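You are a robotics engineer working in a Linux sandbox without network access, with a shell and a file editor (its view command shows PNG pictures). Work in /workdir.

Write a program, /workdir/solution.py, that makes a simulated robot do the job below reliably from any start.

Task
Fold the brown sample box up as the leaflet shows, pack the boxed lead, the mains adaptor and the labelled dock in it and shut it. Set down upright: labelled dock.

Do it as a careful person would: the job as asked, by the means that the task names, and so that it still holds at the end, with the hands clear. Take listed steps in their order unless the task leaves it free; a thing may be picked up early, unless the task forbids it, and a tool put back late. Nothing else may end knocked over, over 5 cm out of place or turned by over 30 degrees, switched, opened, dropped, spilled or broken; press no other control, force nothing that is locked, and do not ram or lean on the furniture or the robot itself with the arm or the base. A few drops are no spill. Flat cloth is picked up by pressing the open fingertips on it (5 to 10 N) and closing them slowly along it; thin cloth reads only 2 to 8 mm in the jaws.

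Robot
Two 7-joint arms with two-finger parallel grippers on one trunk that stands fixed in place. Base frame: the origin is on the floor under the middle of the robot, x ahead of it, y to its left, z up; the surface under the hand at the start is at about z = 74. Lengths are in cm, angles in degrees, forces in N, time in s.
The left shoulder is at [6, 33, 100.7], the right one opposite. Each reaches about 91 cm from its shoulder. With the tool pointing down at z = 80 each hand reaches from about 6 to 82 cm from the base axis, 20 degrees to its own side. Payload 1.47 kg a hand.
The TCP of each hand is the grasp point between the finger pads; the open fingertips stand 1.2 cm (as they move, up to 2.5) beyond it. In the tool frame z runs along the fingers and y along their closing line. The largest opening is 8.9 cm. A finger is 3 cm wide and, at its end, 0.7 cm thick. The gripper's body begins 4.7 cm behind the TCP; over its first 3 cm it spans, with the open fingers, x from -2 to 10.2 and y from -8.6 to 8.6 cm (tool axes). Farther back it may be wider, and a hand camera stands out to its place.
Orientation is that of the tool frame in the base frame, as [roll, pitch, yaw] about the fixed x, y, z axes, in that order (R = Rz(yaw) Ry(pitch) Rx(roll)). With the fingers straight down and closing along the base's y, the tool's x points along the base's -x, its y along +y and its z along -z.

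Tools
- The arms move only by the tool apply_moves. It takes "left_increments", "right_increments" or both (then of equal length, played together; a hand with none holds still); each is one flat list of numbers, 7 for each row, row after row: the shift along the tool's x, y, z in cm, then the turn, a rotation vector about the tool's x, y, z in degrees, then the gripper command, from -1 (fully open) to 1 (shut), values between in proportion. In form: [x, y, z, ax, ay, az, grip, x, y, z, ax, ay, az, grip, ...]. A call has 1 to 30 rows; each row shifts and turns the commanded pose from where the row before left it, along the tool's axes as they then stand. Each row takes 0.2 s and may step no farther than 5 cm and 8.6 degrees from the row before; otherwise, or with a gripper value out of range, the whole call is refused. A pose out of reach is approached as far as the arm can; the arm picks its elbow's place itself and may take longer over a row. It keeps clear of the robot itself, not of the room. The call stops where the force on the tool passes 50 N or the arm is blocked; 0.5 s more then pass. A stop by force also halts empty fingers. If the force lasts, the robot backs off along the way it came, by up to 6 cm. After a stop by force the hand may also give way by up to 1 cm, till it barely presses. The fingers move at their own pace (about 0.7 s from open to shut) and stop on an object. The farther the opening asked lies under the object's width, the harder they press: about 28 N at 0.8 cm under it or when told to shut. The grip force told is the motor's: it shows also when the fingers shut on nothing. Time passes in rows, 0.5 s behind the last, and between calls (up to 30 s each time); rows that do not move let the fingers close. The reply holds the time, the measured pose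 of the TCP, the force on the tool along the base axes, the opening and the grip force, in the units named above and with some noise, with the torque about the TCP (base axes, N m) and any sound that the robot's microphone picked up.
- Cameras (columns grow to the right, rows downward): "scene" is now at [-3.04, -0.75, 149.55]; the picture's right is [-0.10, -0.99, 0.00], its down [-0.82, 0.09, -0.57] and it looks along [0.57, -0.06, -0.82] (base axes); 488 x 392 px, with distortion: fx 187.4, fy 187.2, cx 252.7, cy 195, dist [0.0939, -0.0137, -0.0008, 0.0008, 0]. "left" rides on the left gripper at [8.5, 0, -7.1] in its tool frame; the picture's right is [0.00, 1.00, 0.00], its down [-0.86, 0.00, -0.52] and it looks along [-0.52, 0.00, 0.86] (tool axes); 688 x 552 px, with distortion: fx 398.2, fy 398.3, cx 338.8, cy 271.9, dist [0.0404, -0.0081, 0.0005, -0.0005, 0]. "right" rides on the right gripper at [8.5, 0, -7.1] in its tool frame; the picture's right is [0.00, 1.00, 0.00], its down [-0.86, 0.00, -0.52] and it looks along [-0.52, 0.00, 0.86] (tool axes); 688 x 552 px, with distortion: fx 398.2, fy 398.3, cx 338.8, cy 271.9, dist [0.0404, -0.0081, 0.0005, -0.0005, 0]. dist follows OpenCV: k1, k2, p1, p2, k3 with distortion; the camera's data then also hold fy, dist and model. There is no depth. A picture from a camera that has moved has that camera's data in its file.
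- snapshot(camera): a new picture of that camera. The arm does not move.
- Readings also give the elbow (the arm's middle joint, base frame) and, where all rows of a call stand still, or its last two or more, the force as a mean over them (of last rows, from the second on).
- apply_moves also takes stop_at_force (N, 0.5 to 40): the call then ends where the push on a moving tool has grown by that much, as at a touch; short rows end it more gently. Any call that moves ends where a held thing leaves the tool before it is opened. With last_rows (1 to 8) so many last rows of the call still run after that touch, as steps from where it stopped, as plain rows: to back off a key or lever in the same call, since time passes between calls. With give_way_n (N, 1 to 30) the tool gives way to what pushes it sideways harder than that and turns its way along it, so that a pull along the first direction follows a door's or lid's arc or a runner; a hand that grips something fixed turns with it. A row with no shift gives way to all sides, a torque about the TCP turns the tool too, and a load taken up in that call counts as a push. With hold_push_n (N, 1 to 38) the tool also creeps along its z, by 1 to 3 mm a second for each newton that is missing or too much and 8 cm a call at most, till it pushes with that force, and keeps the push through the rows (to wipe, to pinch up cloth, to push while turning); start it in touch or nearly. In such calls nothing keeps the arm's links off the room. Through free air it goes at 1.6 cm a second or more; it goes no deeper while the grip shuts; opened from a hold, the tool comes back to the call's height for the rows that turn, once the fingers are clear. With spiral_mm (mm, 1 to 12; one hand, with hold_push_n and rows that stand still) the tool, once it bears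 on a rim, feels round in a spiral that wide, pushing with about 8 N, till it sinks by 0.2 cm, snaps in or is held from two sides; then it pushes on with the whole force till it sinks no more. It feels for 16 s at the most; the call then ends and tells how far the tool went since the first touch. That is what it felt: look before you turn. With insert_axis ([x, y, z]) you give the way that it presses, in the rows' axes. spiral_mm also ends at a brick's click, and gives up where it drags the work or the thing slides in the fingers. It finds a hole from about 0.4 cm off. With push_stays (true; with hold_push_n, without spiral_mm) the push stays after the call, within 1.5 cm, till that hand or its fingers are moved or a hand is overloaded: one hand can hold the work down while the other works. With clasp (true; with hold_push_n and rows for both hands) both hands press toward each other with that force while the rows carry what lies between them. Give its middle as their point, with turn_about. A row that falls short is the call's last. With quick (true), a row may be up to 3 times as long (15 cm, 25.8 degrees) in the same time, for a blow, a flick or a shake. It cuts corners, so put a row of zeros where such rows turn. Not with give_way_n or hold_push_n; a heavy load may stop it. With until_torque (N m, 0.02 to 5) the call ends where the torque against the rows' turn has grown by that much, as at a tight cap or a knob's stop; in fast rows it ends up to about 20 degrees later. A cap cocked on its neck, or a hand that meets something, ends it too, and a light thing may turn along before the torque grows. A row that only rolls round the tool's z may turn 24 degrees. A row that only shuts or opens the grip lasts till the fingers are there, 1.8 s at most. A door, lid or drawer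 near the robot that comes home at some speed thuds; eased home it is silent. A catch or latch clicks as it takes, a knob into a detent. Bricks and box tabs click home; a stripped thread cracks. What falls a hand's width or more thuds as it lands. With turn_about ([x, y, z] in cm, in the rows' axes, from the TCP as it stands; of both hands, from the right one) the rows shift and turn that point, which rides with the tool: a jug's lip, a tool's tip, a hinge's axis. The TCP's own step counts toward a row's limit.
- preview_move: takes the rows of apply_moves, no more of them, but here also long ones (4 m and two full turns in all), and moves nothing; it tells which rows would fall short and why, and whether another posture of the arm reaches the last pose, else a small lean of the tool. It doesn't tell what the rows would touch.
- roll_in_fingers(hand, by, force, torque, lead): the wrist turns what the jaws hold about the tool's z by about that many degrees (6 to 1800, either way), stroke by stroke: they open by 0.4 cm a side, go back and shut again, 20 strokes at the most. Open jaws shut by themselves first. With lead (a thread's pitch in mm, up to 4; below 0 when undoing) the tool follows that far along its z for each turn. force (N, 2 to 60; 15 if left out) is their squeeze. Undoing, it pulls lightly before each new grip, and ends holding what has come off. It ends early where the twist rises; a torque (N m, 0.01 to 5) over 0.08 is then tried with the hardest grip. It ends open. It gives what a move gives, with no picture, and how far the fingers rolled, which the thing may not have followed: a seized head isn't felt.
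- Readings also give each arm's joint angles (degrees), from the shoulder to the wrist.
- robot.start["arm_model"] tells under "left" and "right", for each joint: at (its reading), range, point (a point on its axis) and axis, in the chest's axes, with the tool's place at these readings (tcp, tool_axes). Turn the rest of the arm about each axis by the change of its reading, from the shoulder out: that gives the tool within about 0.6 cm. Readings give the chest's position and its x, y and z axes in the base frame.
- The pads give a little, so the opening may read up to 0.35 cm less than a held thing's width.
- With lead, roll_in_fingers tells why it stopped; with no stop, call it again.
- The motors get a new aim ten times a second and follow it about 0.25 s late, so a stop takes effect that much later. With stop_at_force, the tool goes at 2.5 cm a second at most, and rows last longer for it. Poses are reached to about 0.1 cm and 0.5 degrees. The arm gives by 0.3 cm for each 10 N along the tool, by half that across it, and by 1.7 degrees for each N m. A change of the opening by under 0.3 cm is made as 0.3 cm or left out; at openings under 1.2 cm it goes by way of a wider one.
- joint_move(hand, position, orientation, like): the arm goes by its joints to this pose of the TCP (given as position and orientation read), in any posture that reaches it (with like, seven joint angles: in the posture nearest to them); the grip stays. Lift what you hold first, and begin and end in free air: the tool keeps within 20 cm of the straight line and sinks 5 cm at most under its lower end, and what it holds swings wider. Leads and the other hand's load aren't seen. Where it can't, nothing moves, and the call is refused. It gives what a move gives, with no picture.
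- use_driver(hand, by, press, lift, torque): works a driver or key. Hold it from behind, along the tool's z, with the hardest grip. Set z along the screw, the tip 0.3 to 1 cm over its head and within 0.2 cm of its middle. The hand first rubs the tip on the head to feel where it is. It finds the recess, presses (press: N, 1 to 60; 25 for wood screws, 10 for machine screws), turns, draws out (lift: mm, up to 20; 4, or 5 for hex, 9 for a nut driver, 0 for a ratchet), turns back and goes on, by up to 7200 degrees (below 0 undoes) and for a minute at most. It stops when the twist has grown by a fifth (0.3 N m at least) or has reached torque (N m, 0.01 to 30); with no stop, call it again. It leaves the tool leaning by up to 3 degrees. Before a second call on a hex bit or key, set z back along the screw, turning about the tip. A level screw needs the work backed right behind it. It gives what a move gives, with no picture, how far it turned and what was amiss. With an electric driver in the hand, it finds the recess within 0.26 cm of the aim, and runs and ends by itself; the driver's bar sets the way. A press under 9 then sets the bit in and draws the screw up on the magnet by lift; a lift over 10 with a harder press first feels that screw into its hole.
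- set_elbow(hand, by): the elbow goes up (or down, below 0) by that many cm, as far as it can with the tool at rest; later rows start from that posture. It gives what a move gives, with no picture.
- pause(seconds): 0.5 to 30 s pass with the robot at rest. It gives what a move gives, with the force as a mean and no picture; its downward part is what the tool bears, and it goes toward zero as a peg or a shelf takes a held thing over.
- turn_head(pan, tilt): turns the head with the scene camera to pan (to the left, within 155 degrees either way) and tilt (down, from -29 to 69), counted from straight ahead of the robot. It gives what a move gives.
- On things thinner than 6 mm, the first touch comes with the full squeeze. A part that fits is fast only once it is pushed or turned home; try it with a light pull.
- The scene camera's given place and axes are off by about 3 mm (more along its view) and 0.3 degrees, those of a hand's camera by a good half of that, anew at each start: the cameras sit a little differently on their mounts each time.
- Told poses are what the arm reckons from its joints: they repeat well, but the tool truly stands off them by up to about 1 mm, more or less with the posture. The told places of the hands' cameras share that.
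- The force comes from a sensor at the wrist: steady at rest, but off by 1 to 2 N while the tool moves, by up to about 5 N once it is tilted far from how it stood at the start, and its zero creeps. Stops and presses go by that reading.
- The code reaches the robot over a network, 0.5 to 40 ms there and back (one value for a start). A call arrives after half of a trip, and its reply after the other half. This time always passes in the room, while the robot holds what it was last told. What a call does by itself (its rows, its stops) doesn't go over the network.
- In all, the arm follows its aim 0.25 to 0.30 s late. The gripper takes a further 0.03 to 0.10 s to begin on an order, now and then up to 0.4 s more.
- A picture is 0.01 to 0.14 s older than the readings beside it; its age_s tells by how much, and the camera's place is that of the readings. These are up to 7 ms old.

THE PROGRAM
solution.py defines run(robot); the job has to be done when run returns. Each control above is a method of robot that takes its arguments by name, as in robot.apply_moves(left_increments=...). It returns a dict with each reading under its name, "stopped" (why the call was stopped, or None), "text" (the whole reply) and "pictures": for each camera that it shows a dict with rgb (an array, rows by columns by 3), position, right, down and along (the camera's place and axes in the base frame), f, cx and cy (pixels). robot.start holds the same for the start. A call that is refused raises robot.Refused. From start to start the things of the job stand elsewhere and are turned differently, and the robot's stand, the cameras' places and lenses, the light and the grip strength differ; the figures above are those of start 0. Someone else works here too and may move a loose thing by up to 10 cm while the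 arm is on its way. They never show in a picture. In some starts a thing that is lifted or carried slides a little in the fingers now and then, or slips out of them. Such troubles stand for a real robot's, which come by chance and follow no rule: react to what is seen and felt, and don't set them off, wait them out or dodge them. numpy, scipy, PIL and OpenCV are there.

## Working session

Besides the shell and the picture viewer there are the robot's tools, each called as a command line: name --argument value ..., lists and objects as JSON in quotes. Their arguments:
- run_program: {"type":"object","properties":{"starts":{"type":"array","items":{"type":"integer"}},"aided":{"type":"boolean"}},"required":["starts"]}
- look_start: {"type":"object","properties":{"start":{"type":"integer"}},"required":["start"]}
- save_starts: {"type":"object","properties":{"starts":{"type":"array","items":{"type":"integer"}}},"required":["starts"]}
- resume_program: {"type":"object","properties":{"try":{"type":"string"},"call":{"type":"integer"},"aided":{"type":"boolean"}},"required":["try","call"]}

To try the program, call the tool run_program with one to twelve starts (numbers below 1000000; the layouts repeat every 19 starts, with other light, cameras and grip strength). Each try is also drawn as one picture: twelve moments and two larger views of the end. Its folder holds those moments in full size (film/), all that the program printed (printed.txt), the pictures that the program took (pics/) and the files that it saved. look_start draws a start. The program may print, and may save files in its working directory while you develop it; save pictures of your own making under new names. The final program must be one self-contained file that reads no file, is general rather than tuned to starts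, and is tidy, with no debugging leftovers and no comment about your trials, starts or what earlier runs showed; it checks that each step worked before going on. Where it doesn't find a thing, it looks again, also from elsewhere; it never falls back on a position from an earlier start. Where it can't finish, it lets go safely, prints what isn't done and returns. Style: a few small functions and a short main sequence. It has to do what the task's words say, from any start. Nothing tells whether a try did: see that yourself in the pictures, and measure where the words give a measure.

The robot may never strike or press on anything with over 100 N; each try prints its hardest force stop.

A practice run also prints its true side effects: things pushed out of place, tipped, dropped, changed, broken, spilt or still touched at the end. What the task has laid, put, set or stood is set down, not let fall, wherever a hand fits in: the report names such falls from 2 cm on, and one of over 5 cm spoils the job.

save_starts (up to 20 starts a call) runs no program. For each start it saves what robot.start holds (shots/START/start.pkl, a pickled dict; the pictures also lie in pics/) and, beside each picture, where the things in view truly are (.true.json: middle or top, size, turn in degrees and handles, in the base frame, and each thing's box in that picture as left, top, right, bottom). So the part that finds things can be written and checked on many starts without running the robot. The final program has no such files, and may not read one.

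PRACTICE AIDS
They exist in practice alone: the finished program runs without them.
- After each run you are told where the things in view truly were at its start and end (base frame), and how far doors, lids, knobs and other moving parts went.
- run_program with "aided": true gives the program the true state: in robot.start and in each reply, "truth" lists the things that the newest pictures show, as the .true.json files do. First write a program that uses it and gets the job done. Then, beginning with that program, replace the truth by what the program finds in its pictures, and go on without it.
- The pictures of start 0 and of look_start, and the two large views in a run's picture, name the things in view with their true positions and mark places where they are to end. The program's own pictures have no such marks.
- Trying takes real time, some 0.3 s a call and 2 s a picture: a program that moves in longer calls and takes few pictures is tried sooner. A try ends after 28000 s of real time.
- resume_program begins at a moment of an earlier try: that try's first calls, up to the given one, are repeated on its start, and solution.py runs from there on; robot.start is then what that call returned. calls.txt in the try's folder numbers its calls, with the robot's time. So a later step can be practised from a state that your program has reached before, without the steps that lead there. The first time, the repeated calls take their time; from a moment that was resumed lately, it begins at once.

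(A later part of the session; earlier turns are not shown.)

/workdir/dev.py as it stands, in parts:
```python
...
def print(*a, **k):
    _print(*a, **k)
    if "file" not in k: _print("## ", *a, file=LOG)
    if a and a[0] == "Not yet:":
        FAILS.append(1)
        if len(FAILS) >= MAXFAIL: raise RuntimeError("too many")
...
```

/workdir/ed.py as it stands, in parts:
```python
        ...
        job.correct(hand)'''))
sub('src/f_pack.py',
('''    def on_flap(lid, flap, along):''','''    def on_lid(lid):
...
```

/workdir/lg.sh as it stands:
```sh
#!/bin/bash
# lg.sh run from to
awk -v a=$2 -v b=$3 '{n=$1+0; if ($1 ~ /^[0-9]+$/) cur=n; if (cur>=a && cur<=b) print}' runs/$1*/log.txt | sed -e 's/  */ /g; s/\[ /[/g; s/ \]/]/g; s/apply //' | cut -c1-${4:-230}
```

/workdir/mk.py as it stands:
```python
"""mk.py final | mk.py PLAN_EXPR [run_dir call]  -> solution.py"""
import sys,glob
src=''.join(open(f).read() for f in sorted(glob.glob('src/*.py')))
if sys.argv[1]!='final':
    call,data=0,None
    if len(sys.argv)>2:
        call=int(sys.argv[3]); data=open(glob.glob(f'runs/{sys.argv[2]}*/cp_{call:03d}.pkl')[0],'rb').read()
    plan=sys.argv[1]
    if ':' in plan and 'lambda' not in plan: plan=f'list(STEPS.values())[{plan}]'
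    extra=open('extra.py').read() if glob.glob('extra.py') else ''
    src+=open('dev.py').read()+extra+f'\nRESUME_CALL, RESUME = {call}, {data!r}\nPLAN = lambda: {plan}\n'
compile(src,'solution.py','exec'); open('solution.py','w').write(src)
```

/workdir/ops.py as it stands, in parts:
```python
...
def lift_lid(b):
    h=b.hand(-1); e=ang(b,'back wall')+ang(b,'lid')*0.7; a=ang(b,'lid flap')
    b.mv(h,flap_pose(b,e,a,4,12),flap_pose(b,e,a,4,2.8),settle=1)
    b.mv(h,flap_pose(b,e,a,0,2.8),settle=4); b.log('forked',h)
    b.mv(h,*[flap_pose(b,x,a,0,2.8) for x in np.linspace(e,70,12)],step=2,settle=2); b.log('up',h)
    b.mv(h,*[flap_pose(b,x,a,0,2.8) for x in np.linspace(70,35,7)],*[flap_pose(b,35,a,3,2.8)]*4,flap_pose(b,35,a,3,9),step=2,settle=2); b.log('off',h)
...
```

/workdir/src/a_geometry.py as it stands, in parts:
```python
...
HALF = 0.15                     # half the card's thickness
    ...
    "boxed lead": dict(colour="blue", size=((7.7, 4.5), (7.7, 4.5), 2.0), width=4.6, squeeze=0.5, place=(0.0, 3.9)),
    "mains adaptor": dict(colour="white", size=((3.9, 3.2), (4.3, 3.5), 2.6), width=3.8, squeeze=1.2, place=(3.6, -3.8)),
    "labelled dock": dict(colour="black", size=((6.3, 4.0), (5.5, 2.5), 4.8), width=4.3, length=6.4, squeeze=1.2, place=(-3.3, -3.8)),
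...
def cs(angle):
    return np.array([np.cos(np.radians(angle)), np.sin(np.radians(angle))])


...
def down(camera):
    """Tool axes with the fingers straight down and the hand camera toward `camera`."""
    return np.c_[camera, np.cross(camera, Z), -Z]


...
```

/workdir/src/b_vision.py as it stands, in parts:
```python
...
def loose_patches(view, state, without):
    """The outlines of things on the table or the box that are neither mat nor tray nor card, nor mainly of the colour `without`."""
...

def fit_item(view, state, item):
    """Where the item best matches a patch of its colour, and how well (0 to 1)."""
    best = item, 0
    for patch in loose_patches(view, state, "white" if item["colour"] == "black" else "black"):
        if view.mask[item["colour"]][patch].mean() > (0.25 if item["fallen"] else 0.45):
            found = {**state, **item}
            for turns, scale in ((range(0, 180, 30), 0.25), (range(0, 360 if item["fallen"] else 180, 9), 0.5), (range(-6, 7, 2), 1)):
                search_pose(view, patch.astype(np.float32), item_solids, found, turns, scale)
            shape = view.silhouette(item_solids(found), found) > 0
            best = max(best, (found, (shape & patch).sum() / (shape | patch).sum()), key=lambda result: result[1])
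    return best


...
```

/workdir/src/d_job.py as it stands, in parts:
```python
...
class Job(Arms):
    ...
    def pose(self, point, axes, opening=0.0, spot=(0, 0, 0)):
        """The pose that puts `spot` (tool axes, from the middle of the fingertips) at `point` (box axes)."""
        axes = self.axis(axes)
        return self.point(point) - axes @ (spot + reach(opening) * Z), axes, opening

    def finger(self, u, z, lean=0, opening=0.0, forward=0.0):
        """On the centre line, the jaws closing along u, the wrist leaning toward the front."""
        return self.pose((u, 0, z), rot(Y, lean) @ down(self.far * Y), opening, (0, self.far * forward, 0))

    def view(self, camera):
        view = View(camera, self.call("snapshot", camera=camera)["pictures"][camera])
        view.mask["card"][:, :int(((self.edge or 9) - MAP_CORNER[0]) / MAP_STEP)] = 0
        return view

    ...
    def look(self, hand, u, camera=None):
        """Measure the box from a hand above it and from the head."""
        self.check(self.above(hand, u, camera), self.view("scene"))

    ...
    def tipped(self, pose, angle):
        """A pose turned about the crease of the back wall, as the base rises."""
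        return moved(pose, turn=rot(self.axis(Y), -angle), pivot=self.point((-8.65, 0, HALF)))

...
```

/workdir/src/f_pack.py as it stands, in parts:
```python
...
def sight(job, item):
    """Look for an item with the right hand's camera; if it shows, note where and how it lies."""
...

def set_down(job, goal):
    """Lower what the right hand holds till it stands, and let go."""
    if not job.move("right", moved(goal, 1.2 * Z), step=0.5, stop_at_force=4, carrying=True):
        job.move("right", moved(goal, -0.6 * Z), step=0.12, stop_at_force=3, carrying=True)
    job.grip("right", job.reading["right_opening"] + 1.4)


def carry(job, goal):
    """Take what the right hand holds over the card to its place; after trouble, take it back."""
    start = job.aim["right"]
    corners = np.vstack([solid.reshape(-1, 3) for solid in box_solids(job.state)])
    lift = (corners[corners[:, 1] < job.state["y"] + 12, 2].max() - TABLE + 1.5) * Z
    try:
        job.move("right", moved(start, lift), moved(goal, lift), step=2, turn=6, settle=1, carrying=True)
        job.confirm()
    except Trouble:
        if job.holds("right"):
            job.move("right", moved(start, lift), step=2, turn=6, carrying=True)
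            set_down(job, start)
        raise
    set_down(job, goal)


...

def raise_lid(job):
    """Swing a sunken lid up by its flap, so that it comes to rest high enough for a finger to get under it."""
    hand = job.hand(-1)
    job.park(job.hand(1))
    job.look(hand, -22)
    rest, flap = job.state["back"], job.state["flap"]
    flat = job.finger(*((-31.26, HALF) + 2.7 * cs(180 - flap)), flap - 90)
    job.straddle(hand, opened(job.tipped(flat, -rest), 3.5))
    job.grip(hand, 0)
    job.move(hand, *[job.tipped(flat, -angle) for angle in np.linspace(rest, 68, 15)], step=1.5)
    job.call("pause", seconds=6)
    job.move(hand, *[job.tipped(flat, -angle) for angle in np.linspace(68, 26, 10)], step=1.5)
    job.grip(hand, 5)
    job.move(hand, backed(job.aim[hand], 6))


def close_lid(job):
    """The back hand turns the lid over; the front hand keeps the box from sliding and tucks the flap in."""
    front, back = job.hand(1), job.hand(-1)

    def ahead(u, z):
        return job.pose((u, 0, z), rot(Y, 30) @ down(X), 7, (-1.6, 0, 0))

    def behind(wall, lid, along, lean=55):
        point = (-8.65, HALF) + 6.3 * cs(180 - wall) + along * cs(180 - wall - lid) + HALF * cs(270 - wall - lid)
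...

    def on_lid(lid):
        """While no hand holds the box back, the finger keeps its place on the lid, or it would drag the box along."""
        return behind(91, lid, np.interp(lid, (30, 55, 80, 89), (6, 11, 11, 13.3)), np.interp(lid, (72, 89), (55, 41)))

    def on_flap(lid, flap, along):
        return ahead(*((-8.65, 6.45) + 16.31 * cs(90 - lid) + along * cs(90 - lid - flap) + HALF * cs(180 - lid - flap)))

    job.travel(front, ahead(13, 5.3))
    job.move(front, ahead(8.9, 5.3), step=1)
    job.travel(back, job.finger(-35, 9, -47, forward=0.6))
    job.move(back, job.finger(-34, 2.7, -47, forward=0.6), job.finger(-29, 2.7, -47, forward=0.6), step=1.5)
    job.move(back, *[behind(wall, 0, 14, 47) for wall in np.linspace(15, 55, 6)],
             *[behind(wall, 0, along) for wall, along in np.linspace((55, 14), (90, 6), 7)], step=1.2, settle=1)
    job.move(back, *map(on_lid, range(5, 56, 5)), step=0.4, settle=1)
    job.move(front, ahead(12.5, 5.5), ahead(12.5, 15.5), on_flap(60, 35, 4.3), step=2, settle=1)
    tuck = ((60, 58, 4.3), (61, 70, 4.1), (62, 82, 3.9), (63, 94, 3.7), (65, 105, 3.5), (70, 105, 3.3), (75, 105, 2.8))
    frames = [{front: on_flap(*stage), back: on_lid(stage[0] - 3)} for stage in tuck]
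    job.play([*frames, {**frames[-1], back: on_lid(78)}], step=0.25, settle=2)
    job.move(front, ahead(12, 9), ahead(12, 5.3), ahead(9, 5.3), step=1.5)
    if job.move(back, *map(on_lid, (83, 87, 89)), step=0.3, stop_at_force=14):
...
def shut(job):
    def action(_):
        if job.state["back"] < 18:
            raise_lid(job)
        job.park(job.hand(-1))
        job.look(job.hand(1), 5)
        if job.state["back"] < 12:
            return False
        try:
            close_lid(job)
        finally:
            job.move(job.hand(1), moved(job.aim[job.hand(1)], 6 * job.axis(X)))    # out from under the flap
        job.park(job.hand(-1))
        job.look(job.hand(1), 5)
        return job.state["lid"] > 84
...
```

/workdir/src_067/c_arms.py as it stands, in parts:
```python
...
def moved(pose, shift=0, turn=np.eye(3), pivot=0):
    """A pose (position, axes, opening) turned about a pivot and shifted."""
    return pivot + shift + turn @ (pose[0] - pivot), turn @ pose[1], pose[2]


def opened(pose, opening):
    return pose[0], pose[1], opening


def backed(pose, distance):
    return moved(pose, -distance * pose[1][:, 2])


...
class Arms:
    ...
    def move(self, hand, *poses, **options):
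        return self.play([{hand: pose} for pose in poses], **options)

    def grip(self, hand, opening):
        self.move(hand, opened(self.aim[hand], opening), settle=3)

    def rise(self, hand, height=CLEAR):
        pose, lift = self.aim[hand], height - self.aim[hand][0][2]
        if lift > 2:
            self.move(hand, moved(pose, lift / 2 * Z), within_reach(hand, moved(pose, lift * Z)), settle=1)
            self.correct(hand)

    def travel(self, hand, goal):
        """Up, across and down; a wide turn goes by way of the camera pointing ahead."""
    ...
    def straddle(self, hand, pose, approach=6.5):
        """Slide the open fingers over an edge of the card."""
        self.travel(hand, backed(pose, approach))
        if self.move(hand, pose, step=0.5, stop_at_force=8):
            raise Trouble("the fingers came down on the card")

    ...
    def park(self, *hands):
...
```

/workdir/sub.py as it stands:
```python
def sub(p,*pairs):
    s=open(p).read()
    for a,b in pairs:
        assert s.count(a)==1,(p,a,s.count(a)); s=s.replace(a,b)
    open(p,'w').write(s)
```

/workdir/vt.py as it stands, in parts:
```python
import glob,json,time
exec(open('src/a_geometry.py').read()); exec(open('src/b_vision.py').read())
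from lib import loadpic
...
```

```bash
cd /workdir && python3 lb.py 068 069 070 071 > lb_before.txt; cp -r src src_073; cat > e1.py <<'EOF'
from sub import sub
sub('src/b_vision.py',
('''def fit_item(view, state, item):
''','''def with_dark_sides(view, patch):
    """The patch of a black thing together with its sides, which take on the colour of the card."""
    level = view.rgb.max(2)
    return patch | (cv2.dilate(np.uint8(patch), np.ones((25, 25))) > 0) & (level < 1.2 * np.median(level[patch]))


def fit_item(view, state, item):
'''),
('''    best = item, 0
    for patch in loose_patches(view, state, "white" if item["colour"] == "black" else "black"):
        if view.mask[item["colour"]][patch].mean() > (0.25 if item["fallen"] else 0.45):
            found = {**state, **item}
''','''    best, black = (item, 0), item["colour"] == "black"
    for patch in loose_patches(view, state, "white" if black else "black"):
        if view.mask[item["colour"]][patch].mean() > (0.25 if item["fallen"] else 0.45):
            found, patch = {**state, **item}, with_dark_sides(view, patch) if black else patch
'''))
sub('src/a_geometry.py',('place=(3.6, -3.8)','place=(4.1, -3.8)'))
sub('src/f_pack.py',
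('''    """Lower what the right hand holds till it stands, and let go."""
    if not job.move("right", moved(goal, 1.2 * Z), step=0.5, stop_at_force=4, carrying=True):
        job.move("right", moved(goal, -0.6 * Z), step=0.12, stop_at_force=3, carrying=True)
    job.grip("right", job.reading["right_opening"] + 1.4)
''','''    """Lower what the right hand holds till it stands, and let go. False where it came to rest on something."""
    early = job.move("right", moved(goal, 1.2 * Z), step=0.5, stop_at_force=4, carrying=True)
    if not early:
        job.move("right", moved(goal, -0.6 * Z), step=0.12, stop_at_force=3, carrying=True)
    job.grip("right", job.reading["right_opening"] + 1.4)
    return not early
'''),
('''        raise
    set_down(job, goal)
''','''        raise
    return set_down(job, goal)
'''),
('''        carry(job, goal)
        job.rise("right", goal[0][2] + 17)
        return sight(job, item) and not''','''        level = carry(job, goal)
        job.rise("right", goal[0][2] + 17)
        return level and sight(job, item) and not'''))
s=open('src/f_pack.py').read()
a=s.index('def raise_lid'); b=s.index('def close_lid')
s=s[:a]+'''def lift_lid(job):
    """Hold a sunken lid up by its near wing with the front hand."""
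    hand, s = job.hand(1), -job.far
    job.look(hand, -15)
    flat = job.pose((-21, *((10.7 * s, HALF) + 2.8 * cs(job.state["wing", s]) * (s, 1))), down(X))
    job.straddle(hand, opened(job.tipped(flat, -job.state["back"]), 4))
    job.grip(hand, 0)
    job.move(hand, *[job.tipped(flat, -angle) for angle in np.linspace(job.state["back"], 22, 5)], step=1.5)


def get_under_lid(job):
    """Bring a finger of the back hand under the lid."""
    front, back, sunken = job.hand(1), job.hand(-1), job.state["back"] < 18
    if sunken:
        lift_lid(job)
    job.travel(back, job.finger(-35, 9, -47, forward=0.6))
    job.move(back, job.finger(-34, 2.7, -47, forward=0.6), job.finger(-29, 2.7, -47, forward=0.6), step=1.5)
    if sunken:
        job.grip(front, 4)
        job.move(front, backed(job.aim[front], 6))


'''+s[b:]
open('src/f_pack.py','w').write(s)
sub('src/f_pack.py',
('''    job.travel(front, ahead(13, 5.3))
    job.move(front, ahead(8.9, 5.3), step=1)
    job.travel(back, job.finger(-35, 9, -47, forward=0.6))
    job.move(back, job.finger(-34, 2.7, -47, forward=0.6), job.finger(-29, 2.7, -47, forward=0.6), step=1.5)
''','''    job.travel(front, ahead(13, 5.3))
    job.move(front, ahead(8.9, 5.3), step=1)
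'''),
('''        if job.state["back"] < 18:
            raise_lid(job)
        job.park(job.hand(-1))
        job.look(job.hand(1), 5)
        if job.state["back"] < 12:
            return False
        try:
''','''        job.park(job.hand(-1))
        job.look(job.hand(1), 5)
        get_under_lid(job)
        try:
'''))
EOF
python3 e1.py && python3 lb.py 068 069 070 071 > lb_after.txt; paste -d'\n' lb_before.txt lb_after.txt | grep -v "tilt 0 " | head -120
```

```text
070_98 511 tilt 99 up 0.79 fallen 0.86 yaw 90 red 0.00 0.00 0.00 0.00
070_98 511 tilt 99 up 0.78 fallen 0.85 yaw 90 red 0.00 0.00 0.00 0.00
070_98 513 tilt 99 up 0.90 fallen 0.85 yaw 94 red 0.00 0.00 0.00 0.00
070_98 513 tilt 99 up 0.90 fallen 0.85 yaw 94 red 0.00 0.00 0.00 0.00
070_98 515 tilt 99 up 0.75 fallen 0.86 yaw 92 red 0.02 0.00 0.00 0.00
070_98 515 tilt 99 up 0.73 fallen 0.84 yaw 92 red 0.02 0.00 0.00 0.00
070_98 517 tilt 99 up 0.87 fallen 0.88 yaw 96 red 0.00 0.00 0.00 0.00
070_98 517 tilt 99 up 0.86 fallen 0.86 yaw 96 red 0.00 0.00 0.00 0.00
070_98 519 tilt 99 up 0.00 fallen 0.85 yaw 96 red 0.00 0.00 0.00 0.00
070_98 519 tilt 99 up 0.00 fallen 0.84 yaw 95 red 0.00 0.00 0.00 0.00
070_98 521 tilt 99 up 0.89 fallen 0.87 yaw 94 red 0.00 0.00 0.00 0.00
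070_98 521 tilt 99 up 0.89 fallen 0.87 yaw 94 red 0.00 0.00 0.00 0.00
070_98 523 tilt 99 up 0.80 fallen 0.93 yaw 92 red 0.19 0.00 0.00 0.00
070_98 523 tilt 99 up 0.78 fallen 0.90 yaw 92 red 0.17 0.00 0.00 0.00
070_98 525 tilt 99 up 0.82 fallen 0.92 yaw 88 red 0.06 0.00 0.00 0.00
070_98 525 tilt 99 up 0.81 fallen 0.90 yaw 88 red 0.05 0.00 0.00 0.00
070_98 527 tilt 99 up 0.82 fallen 0.90 yaw 96 red 0.27 0.02 0.00 0.00
070_98 527 tilt 99 up 0.81 fallen 0.90 yaw 96 red 0.27 0.02 0.00 0.00
071_98 525 tilt 99 up 0.79 fallen 0.85 yaw 94 red 0.03 0.00 0.00 0.00
071_98 525 tilt 99 up 0.78 fallen 0.84 yaw 92 red 0.03 0.00 0.00 0.00
071_98 525 tilt 99 up 0.79 fallen 0.85 yaw 94 red 0.03 0.00 0.00 0.00
071_98 525 tilt 99 up 0.78 fallen 0.84 yaw 92 red 0.03 0.00 0.00 0.00
071_98 527 tilt 99 up 0.89 fallen 0.84 yaw 101 red 0.00 0.00 0.00 0.00
071_98 527 tilt 99 up 0.87 fallen 0.83 yaw 101 red 0.00 0.00 0.00 0.00
071_98 527 tilt 99 up 0.89 fallen 0.84 yaw 101 red 0.00 0.00 0.00 0.00
071_98 527 tilt 99 up 0.87 fallen 0.83 yaw 101 red 0.00 0.00 0.00 0.00
071_98 556 tilt 99 up 0.80 fallen 0.89 yaw -88 red 0.16 0.00 0.00 0.00
071_98 556 tilt 99 up 0.80 fallen 0.89 yaw -88 red 0.16 0.00 0.00 0.00
071_98 556 tilt 99 up 0.80 fallen 0.89 yaw -88 red 0.16 0.00 0.00 0.00
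071_98 556 tilt 99 up 0.80 fallen 0.89 yaw -88 red 0.16 0.00 0.00 0.00
071_98 558 tilt 99 up 0.85 fallen 0.90 yaw -92 red 0.02 0.00 0.00 0.00
071_98 558 tilt 99 up 0.85 fallen 0.89 yaw -92 red 0.00 0.00 0.00 0.00
071_98 558 tilt 99 up 0.85 fallen 0.90 yaw -92 red 0.02 0.00 0.00 0.00
071_98 558 tilt 99 up 0.85 fallen 0.89 yaw -92 red 0.00 0.00 0.00 0.00
071_start98 605 unseen 0.00
071_start98 605 unseen 0.00
071_start98 605 unseen 0.00
071_start98 605 unseen 0.00
071_start98 654 unseen 0.00
071_start98 654 unseen 0.00
071_start98 654 unseen 0.00
071_start98 654 unseen 0.00
071_start98 675 unseen 0.00
071_start98 675 unseen 0.00
071_start98 675 unseen 0.00
071_start98 675 unseen 0.00
071_start98 697 unseen 0.00
071_start98 697 unseen 0.00
071_start98 697 unseen 0.00
071_start98 697 unseen 0.00
071_start98 701 unseen 0.00
071_start98 701 unseen 0.00
071_start98 701 unseen 0.00
071_start98 701 unseen 0.00
071_start98 705 unseen 0.00
071_start98 705 unseen 0.00
071_start98 705 unseen 0.00
071_start98 705 unseen 0.00
071_98 709 tilt 99 up 0.82 fallen 0.83 yaw -18 red 0.06 0.00 0.00 0.00
071_98 709 tilt 99 up 0.90 fallen 0.90 yaw -21 red 0.12 0.05 0.02 0.00
071_98 709 tilt 99 up 0.82 fallen 0.83 yaw -18 red 0.06 0.00 0.00 0.00
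071_98 709 tilt 99 up 0.90 fallen 0.90 yaw -21 red 0.12 0.05 0.02 0.00
071_98 711 tilt 99 up 0.91 fallen 0.86 yaw -18 red 0.05 0.03 0.03 0.02
071_98 711 tilt 99 up 0.90 fallen 0.91 yaw -17 red 0.05 0.03 0.03 0.02
071_98 711 tilt 99 up 0.91 fallen 0.86 yaw -18 red 0.05 0.03 0.03 0.02
071_98 711 tilt 99 up 0.90 fallen 0.91 yaw -17 red 0.05 0.03 0.03 0.02
071_98 740 tilt 99 up 0.80 fallen 0.92 yaw -90 red 0.11 0.02 0.00 0.00
071_98 740 tilt 99 up 0.80 fallen 0.92 yaw -90 red 0.11 0.02 0.00 0.00
071_98 740 tilt 99 up 0.80 fallen 0.92 yaw -90 red 0.11 0.02 0.00 0.00
071_98 740 tilt 99 up 0.80 fallen 0.92 yaw -90 red 0.11 0.02 0.00 0.00
071_98 742 tilt 99 up 0.85 fallen 0.92 yaw -90 red 0.09 0.00 0.00 0.00
071_98 742 tilt 99 up 0.83 fallen 0.91 yaw -90 red 0.09 0.00 0.00 0.00
071_98 742 tilt 99 up 0.85 fallen 0.92 yaw -90 red 0.09 0.00 0.00 0.00
071_98 742 tilt 99 up 0.83 fallen 0.91 yaw -90 red 0.09 0.00 0.00 0.00
```

```bash
cd /workdir && grep "tilt 0 " lb_after.txt | awk '{print $(NF-1)}' | sort -n | head -5 | xargs; python3 mk.py '[trial("labelled dock", (4, -16, -20)), shut]' 064_start98 427
```

```text
0.38 0.45 0.48 0.48 0.48
```

resume_program --try "runs/064_start98" --call 427 --aided true

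```text
start 98: the program ran to its end; ended at 1158 s after 97 calls; force stops 0; side effects: none; picture: runs/074_start98/film.png
truly, at the start (base frame, cm): brown sample box middle [47.6, 16.8, 74.1], turned -151.0 degrees; boxed lead middle [41.6, -42.3, 75.4], turned 121.0 degrees; brown sample box inside top [47.7, 16.6, 74.3], turned -151.0 degrees; mains adaptor middle [48.8, -38.3, 75.7], turned 116.0 degrees; labelled dock middle [56.3, -34.3, 76.8], turned 123.0 degrees; brown sample box back wall middle [53.3, 6.4, 74.1], turned to -0.0 degrees (shut 90.0, open 0.0); brown sample box right back ear middle [40.5, 0.0, 74.1], turned to 0.0 degrees (shut 90.0, open 0.0); brown sample box right side middle [35.0, 9.9, 74.1], turned to 0.0 degrees (shut 90.0, open 0.0); brown sample box lid middle [58.8, -3.4, 74.1], turned to 0.0 degrees (shut 90.0, open 0.0); brown sample box right lid wing middle [47.5, -10.1, 74.1], turned to 0.0 degrees (shut 90.0, open 0.0); brown sample box front wall middle [41.8, 27.1, 74.1], turned to -0.0 degrees (shut 90.0, open 0.0); brown sample box right front ear middle [29.6, 19.7, 74.1], turned to -0.0 degrees (shut 90.0, open 0.0); brown sample box left back ear middle [65.5, 13.9, 74.1], turned to 0.0 degrees (shut 90.0, open 0.0); brown sample box left side middle [60.1, 23.7, 74.1], turned to 0.0 degrees (shut 90.0, open 0.0); brown sample box wall top middle [40.2, 30.2, 74.1], turned to -0.0 degrees (shut 90.0, open 0.0); brown sample box left lid wing middle [70.5, 2.6, 74.1], turned to 0.0 degrees (shut 90.0, open 0.0)
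truly, at the end (base frame, cm): yellow tray middle [48.8, -38.3, 74.6], turned 119.0 degrees; brown sample box wall top middle [43.3, 29.4, 80.4], turned to 94.0 degrees (shut 90.0, open 0.0); brown sample box front wall middle [43.3, 29.8, 77.3], turned to 89.6 degrees (shut 90.0, open 0.0); brown sample box inner wall middle [43.3, 29.1, 77.3], turned to 86.4 degrees (shut 90.0, open 0.0); brown sample box lid flap middle [43.3, 28.7, 77.1], turned to 84.5 degrees (shut 90.0, open 0.0); polishing cloth middle [84.4, -47.8, 76.2], its own corners [[84.2, -45.5, 74.3], [74.8, -48.6, 74.1], [86.6, -44.5, 79.1], [95.9, -49.1, 74.1]], 19% lying open; brown sample box lid middle [43.3, 20.4, 80.1], turned to 94.2 degrees (shut 90.0, open 0.0)
truly, parts that move: brown sample box back wall turns from 90 (shut) to 0 (open) degrees: -0 at the start, -0 to 90.4 on the way, 88.1 at the end; brown sample box right back ear turns from 90 (shut) to 0 (open) degrees: 0 at the start, 0 to 92.5 on the way, 89.5 at the end; brown sample box right side turns from 90 (shut) to 0 (open) degrees: 0 at the start, 0 to 89.7 on the way, 89.7 at the end; brown sample box lid turns from 90 (shut) to 0 (open) degrees: 0 at the start, -1.3 to 94.2 on the way, 94.2 at the end; brown sample box right lid wing turns from 90 (shut) to 0 (open) degrees: 0 at the start, 0 to 89.8 on the way, 89.3 at the end; brown sample box front wall turns from 90 (shut) to 0 (open) degrees: -0 at the start, -0 to 90.4 on the way, 89.6 at the end; brown sample box right front ear turns from 90 (shut) to 0 (open) degrees: -0 at the start, -0 to 89.6 on the way, 89.6 at the end; brown sample box left back ear turns from 90 (shut) to 0 (open) degrees: 0 at the start, 0 to 92.6 on the way, 89.6 at the end
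Not yet: TEST DROP 4 -16
DONE
t=1156 calls=524 (43.2,21.3,90.1) err(-0.1,0.2,0.1) tilt 0/0 fr=90/90 to=89/94 in=90/86 ba=89/88 li=91/94 fl=87/84 s+=90/90 w+=89/89 e++=86/90 e-+=86/90 s-=91/90 w-=93/91 e+-=86/90 e--=86/90
```

```bash
cd /workdir && ./lg.sh 074 465 530 220
```

```text
465 1032s joint swing<hover<locate r[42.7 17.1 101.9] F[-0.7 0.1 0.5] w8.9/0 q[58 20 2 86 -20 64 67] e[13.8 -20.2 126.4] 
466 1032s snaps right view<dev_view<sight {e+-=90} 
 ITEM labelled dock score 0.94 (43.0,1.8,64) ([43.1, 2.0, 76.8], 155.0, 0)
467 1035s joint swing<hover<locate r[43. 1.8 93.4] F[-0.4 -0.3 0.1] w8.9/0 q[37 9 7 112 -1 59 -20] e[13.4 -26.7 128.8] 
468 1035s snaps right view<dev_view<sight 
 ITEM labelled dock score 0.95 (42.9,1.8,64) ([43.1, 2.0, 76.8], 155.0, 0)
469 1037s pick<pack_item<step r[42.9 1.9 84.4] F[-0.3 -0.4 0.3] w6.4/0 
470 1040s pick<pack_item<step r[42.8 1.8 77.] F[-0.3 -0.4 0.4] w6.4/0 
471 1042s grip<pick<pack_item r[42.8 1.8 77.] F[-0.6 -0.5 0.4] w4.4/28 
472 1046s carry<carry<pack_item r[38.8 17.8 85.5] F[-0.5 -0.5 -0.2] w4.4/27 {dock[38.8 18. 85.2 179. 0.]} 
473 1046s snaps scene view<dev_view<confirm 
 FIT 97cm 0.1s (42.3,21.0,89.0) err(-0.8,0.1,-1.0) tilt 0/0 fr=89/90 to=89/89 in=90/90 ba=4/1 fl=53/56 s+=90/90 w+=90/90 e++=86/90 e-+=85/84 s-=87/90 w-=92/92 e+-=86/90 e--=86/84
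474 1050s set_down<carry<carry r[38.9 17.8 78.3] F[-0.3 -0.7 -0.3] w4.4/27 {dock[38.9 18. 78. 179. 0.]} 
475 1053s set_down<carry<carry r[38.9 17.8 77.] F[-0.3 -0.8 0.1] w4.4/26 {dock[38.9 18.1 76.7 179. 0.]} STOP stopped in row 14 (right hand): the force on the tool changed by as much as was asked; the commanded pose now l
476 1055s grip<set_down<carry r[38.9 17.8 77.] F[-0.3 -0.6 0.1] w5.8/0 
477 1057s rise<pack_item<step r[38.8 17.9 94.1] F[-0.2 -0.6 0.1] w5.8/0 
478 1057s snaps right view<dev_view<sight 
 ITEM labelled dock score 0.83 (38.9,18.3,-91) ([38.9, 18.1, 76.7], 179.0, 0)
 END OF TRIAL labelled dock ((4, -16, -20),) {'name': 'labelled dock', 'centre': [38.9, 18.1, 76.7], 'size': [4.4, 6.6, 4.8], 'yaw': 179.0, 'tilt': 0, 'foot_top_z': [74.3, 79.1]}
== CP 478 STEP shut
== CP 478 shut
479 1058s rise<park<shut r[38.8 17.9 98.] F[-0.5 -0.5 0.1] w5.8/0 
480 1061s joint swing<park<shut r[54. -30.8 102.] F[-0.3 -0.7 0.3] w5.8/0 q[6 0 -4 108 0 72 3] e[11.5 -32.7 130.] 
481 1064s travel<above<look l[43. 25.9 100.5] F[0. 0.6 1.5] w0.0/21 q[-30 -24 35 130 14 71 87] e[0.5 26.4 129.2] 
482 1064s snaps left view<dev_view<above 
483 1064s snaps scene view<dev_view<look 
 FIT 193cm 0.2s (43.1,21.0,89.6) err(-0.0,0.1,-0.4) tilt 0/0 fr=89/90 to=89/89 in=90/90 fl=52/56 s+=90/90 w+=90/90 e++=86/90 e-+=85/84 s-=90/90 w-=92/92 e+-=86/90 e--=87/84
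484 1066s travel<above<look l[43. 6. 100.5] F[0. 0.4 1.5] w0.0/21 q[-27 -7 60 114 7 69 120] e[7.1 28.5 130.1] 
485 1066s snaps left view<dev_view<above 
486 1066s snaps scene view<dev_view<look 
 FIT 183cm 0.2s (43.1,21.1,89.7) err(0.0,0.2,-0.3) tilt 0/0 fr=89/90 to=89/89 in=90/90 fl=52/56 s+=91/90 w+=89/90 e++=86/90 e-+=85/84 s-=90/90 w-=93/92 e+-=86/90 e--=86/84
487 1069s travel<straddle<lift_lid l[32.4 0.1 86.] F[-0.1 0.5 1.7] w4.0/0 q[-39 -10 90 136 14 45 130] e[5.4 25.7 129.6] 
488 1072s straddle<lift_lid<get_under_lid l[32.3 0.1 79.3] F[-0.1 0.6 1.4] w4.0/0 
489 1074s grip<lift_lid<get_under_lid l[32.3 0.1 79.3] F[-0.2 0.6 1.4] w0.3/24 
490 1076s lift_lid<get_under_lid<shut l[32.3 3. 83.6] F[-0.4 0.2 0.7] w0.3/24 {ba=22} 
491 1080s travel<get_under_lid<shut r[42.9 -16.4 84.2] F[0. 1. 1.8] w0.0/22 q[9 3 -5 144 66 53 -47] e[12.6 -32.4 129.7] 
492 1082s get_under_lid<shut r[43. -10.2 77.9] F[0.1 0.8 1.7] w0.0/22 
493 1084s grip<get_under_lid<shut l[32.4 3. 83.6] F[-0.2 0.6 1.4] w4.0/0 {ba=21} 
494 1085s get_under_lid<shut l[32.4 5.1 89.2] F[0.1 0.3 1.5] w4.0/0 
495 1086s rise<travel<close_lid l[32.4 5.2 92.] F[0.1 0.7 1.5] w4.0/0 {li=-0} 
496 1089s travel<close_lid<shut l[43.2 36.4 80.1] F[0. 0.7 1.6] w7.0/0 q[-102 52 80 141 -32 47 94] e[6. 57. 118.3] {ba=20} 
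497 1091s close_lid<shut l[43.2 32.3 80.1] F[0.1 1.7 1.3] w7.0/0 
498 1098s close_lid<shut r[43.1 9.1 88.] F[-0.1 -0.6 2.5] w0.0/22 {ba=82 li=8 e-+=89 e--=89} 
499 1098s close_lid<shut r[43.1 9.8 87.4] F[0.6 -0.3 2.3] w0.0/22 {ba=85} 
500 1105s close_lid<shut r[43.1 18.8 87.7] F[0.5 -0.3 2.8] w0.0/22 {ba=90 li=56 e-+=90 e--=90} 
501 1106s close_lid<shut r[43.1 19.2 87.7] F[0.6 0.4 3.3] w0.0/22 {li=57} 
502 1109s close_lid<shut l[43.2 33.1 89.2] F[-0.2 0.4 1.6] w7.0/0 
503 1115s close_lid<shut l[43.2 30.6 83.3] F[0. 3.9 0.4] w7.0/0 r[43.2 20.3 85.6] F[0.1 -2. 4.9] w0.0/22 {ba=88 li=74 fl=98} 
504 1118s close_lid<shut l[43.2 30.8 82.6] F[-0.2 3.6 0.1] w7.0/0 r[43.2 21. 84.] F[0.2 -1.7 6.3] w0.0/21 {li=84 fl=93} 
505 1120s close_lid<shut l[43.1 32.4 80.] F[0. 0.5 1.6] w7.0/0 {li=85} 
506 1123s close_lid<shut r[43.1 23.8 82.3] F[-1.1 -0.8 5.3] w0.0/22 {ba=89 li=93 fl=87 e--=91} 
507 1127s close_lid<shut r[43.1 23.9 82.2] F[-2. -1.2 11.2] w0.0/22 {ba=90 e-+=92 e--=93} 
508 1129s rise<close_lid<shut r[43.2 23.8 91.3] F[0. 0.7 1.7] w0.0/22 {ba=88 li=94 fl=85 e-+=90 e--=90} 
509 1130s shut l[43.2 38.4 80.1] F[-0.3 1. 1.1] w7.0/0 
510 1131s rise<park<shut r[43.3 23.8 97.9] F[0.3 0.9 1.8] w0.0/22 
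511 1134s joint swing<park<shut r[54. -30.9 102.] F[-0.1 -0.5 0.3] w0.0/21 q[8 0 -6 108 0 72 2] e[11.4 -32.7 130.] 
512 1135s rise<travel<above l[43.2 38.4 92.] F[-0.3 0.7 1.4] w7.0/0 
513 1137s travel<above<look l[43.2 26. 100.4] F[-0.4 0.3 1.5] w0.0/20 q[-113 30 133 129 -22 74 120] e[5.1 45. 127.9] 
514 1137s snaps left view<dev_view<above 
515 1137s snaps scene view<dev_view<look 
 FIT 168cm 0.2s (43.2,21.2,89.8) err(-0.1,0.1,-0.2) tilt 0/0 fr=89/90 to=89/89 in=90/91 ba=88/88 li=91/94 fl=87/85 s+=90/90 w+=89/89 e++=86/90 e-+=86/90 s-=90/90 w-=93/91 e+-=86/90 e--=86/90
516 1141s travel<press<pin l[43.2 29.1 90.7] F[-0.2 0.7 1.1] w0.0/19 q[-95 48 110 138 -47 71 44] e[9.1 53.8 121.7] 
517 1145s press<pin<seat_wall_top l[43.2 29.1 83.7] F[-0.4 0.6 1.3] w0.0/20 
518 1149s press<pin<seat_wall_top l[43.2 29. 82.9] F[-11.9 4.3 32.5] w0.0/21 {to=94 in=86} 
519 1150s rise<seat_wall_top<shut l[43.2 29.1 90.5] F[-0.4 0.5 1.4] w0.0/20 
520 1152s rise<park<survey l[43.2 29.2 98.] F[-0.4 0.6 1.3] w0.0/19 
521 1155s joint swing<park<survey l[40. 58. 102.] F[-0.5 0.5 1.2] w0.0/19 q[-35 -11 -1 120 0 71 -36] e[5.7 32.9 130.5] 
522 1156s turn_ survey<shut 
523 1156s snaps scene view<dev_view<survey 
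 FIT 85cm 0.1s (43.2,21.3,90.1) err(-0.1,0.2,0.1) tilt 0/0 fr=90/90 to=89/94 in=90/86 ba=89/88 li=91/94 fl=87/84 s+=90/90 w+=89/89 e++=86/90 e-+=86/90 s-=91/90 w-=93/91 e+-=86/90 e--=86/90
## DONE
== CP 523 END
524 1156s snaps scene view<dev_view 
## t=1156 calls=524 (43.2,21.3,90.1) err(-0.1,0.2,0.1) tilt 0/0 fr=90/90 to=89/94 in=90/86 ba=89/88 li=91/94 fl=87/84 s+=90/90 w+=89/89 e++=86/90 e-+=86/90 s-=91/90 w-=93/91 e+-=86/90 e--=86/90
```

View /workdir/runs/074_start98/film.png

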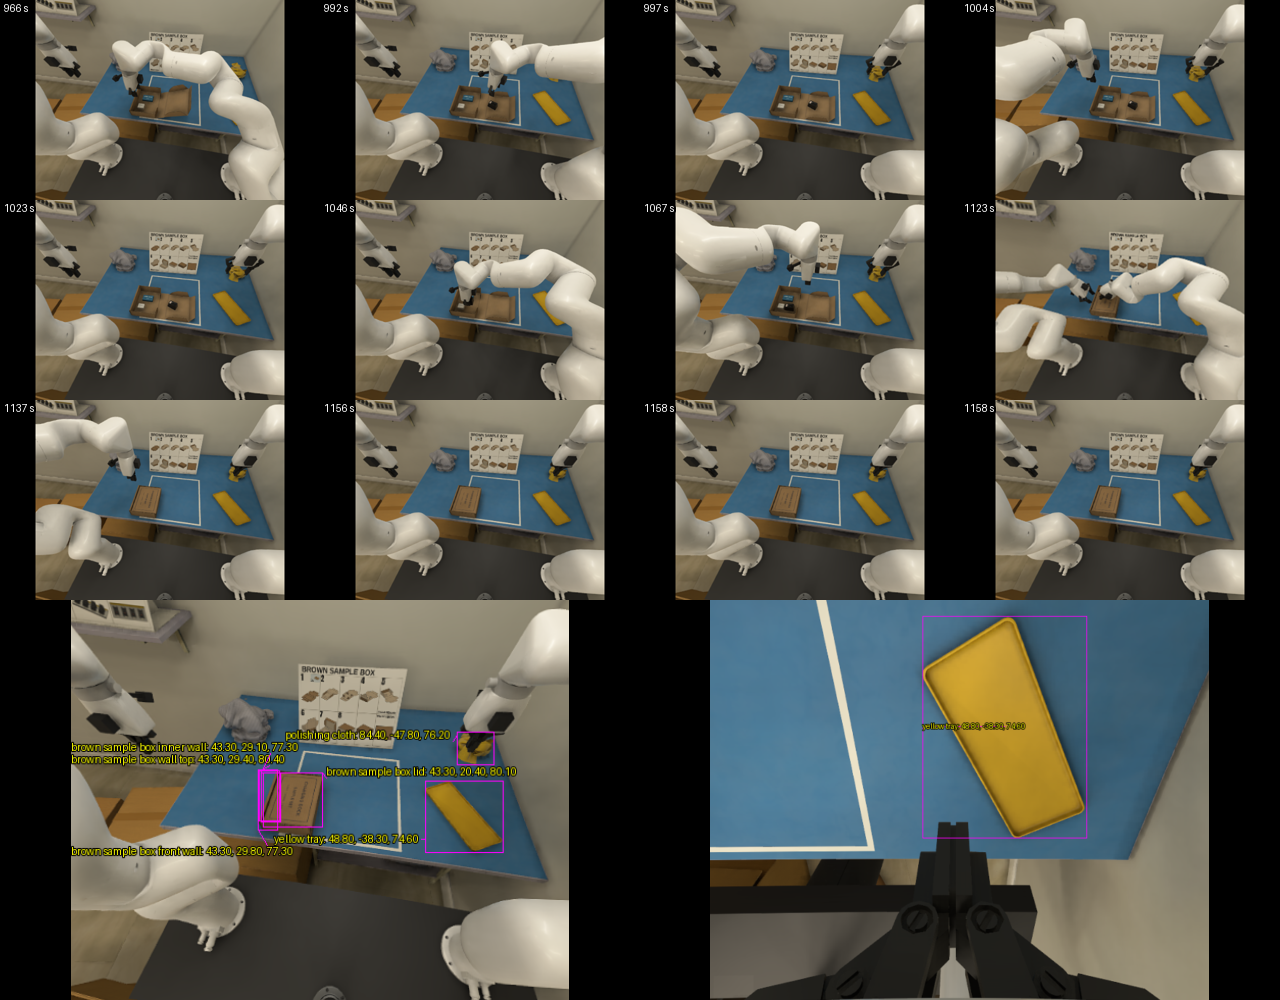

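```bash
cd /workdir && grep -h "travel<close_lid" runs/064*/log.txt runs/067*/log.txt | sed -e 's/  */ /g; s/\[ /[/g' | cut -c1-170; mv extra.py extra_drop.py.txt; python3 mk.py 0:
```

```text
558 1189s apply travel<close_lid<shut r[47.5 -13. 80.1] F[0. -1.2 0. ] w7.0/0 q[23 14 -6 134 55 38 59] e[17.2 -28.9 128. ] 
560 1194s apply travel<close_lid<shut l[46. 39.5 84.1] F[-0.3 -0.3 0.5] w0.0/22 q[-27 16 -3 125 43 72 -55] e[17.6 39.2 127.4] 
522 1137s apply travel<close_lid<shut l[47.2 32.6 80.3] F[-0.2 -0.7 0.1] w7.0/0 q[-32 12 21 135 35 47 49] e[16.4 37.4 128.2] 
524 1141s apply travel<close_lid<shut r[46. -19.7 84.1] F[-1.1 0.2 0.5] w0.0/22 q[12 8 -14 138 63 57 -48] e[15. -32.3 129.1] 
456 1019s apply travel<close_lid<shut l[43.1 36.5 80.1] F[0.9 -0.1 0.1] w7.0/0 q[-34 8 16 140 35 49 43] e[14.3 36.9 129. ] 
458 1024s apply travel<close_lid<shut r[42.3 -16.1 84.2] F[-1.2 0.1 -1.6] w0.0/22 q[11 2 -6 146 67 52 -47] e[12.2 -32.3 129.8] 
498 1101s apply travel<close_lid<shut l[43.1 36.4 80.2] F[0.6 -0.2 0.6] w7.0/0 q[-34 8 15 140 36 49 43] e[14.2 36.8 129.1] 
500 1106s apply travel<close_lid<shut r[42.6 -16.4 84.2] F[0.4 -0.4 0.4] w0.0/20 q[9 2 -4 145 67 52 -47] e[12.2 -32.4 129.8] 
451 1008s apply travel<close_lid<shut l[43.4 37.5 80.1] F[-0.2 0.2 0.7] w7.0/0 q[-35 9 15 138 34 50 43] e[14.6 37.4 128.8] 
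453 1012s apply travel<close_lid<shut r[42.1 -14.8 84.2] F[-1.2 -0.3 0.5] w0.0/23 q[9 2 -1 146 69 50 -47] e[12. -32.2 129.8] 
452 1020s apply travel<close_lid<shut l[43. 36.5 80.2] F[0.1 0.8 1.5] w7.0/0 q[-34 7 15 140 36 49 43] e[14.1 36.7 129.1] 
454 1025s apply travel<close_lid<shut r[42.8 -16.1 84.1] F[0.2 0.9 1.8] w0.0/22 q[17 3 -12 145 67 53 -48] e[12.6 -32.1 129.7] 
20 1082s apply travel<close_lid<shut l[43.4 37.7 80.2] F[0. 0.6 1.7] w7.0/0 q[-32 8 12 139 35 50 43] e[14.5 37.1 128.9] {ba=42} 
22 1086s apply travel<close_lid<shut r[43.4 -15. 84.1] F[-0.1 1. 2. ] w0.0/21 q[16 4 -9 143 68 52 -47] e[13.2 -31.8 129.6] 
```

```bash
cd /workdir && python3 - <<'EOF'
from sub import sub
sub('src/f_pack.py',('''        job.grip(front, 4)
        job.move(front, backed(job.aim[front], 6))
''','''        job.park(front)
'''))
EOF
python3 mk.py 0: && python3 -c "
for s in range(110,122): print(s, s%19, end='; ')"
```

```text
110 15; 111 16; 112 17; 113 18; 114 0; 115 1; 116 2; 117 3; 118 4; 119 5; 120 6; 121 7; 
```

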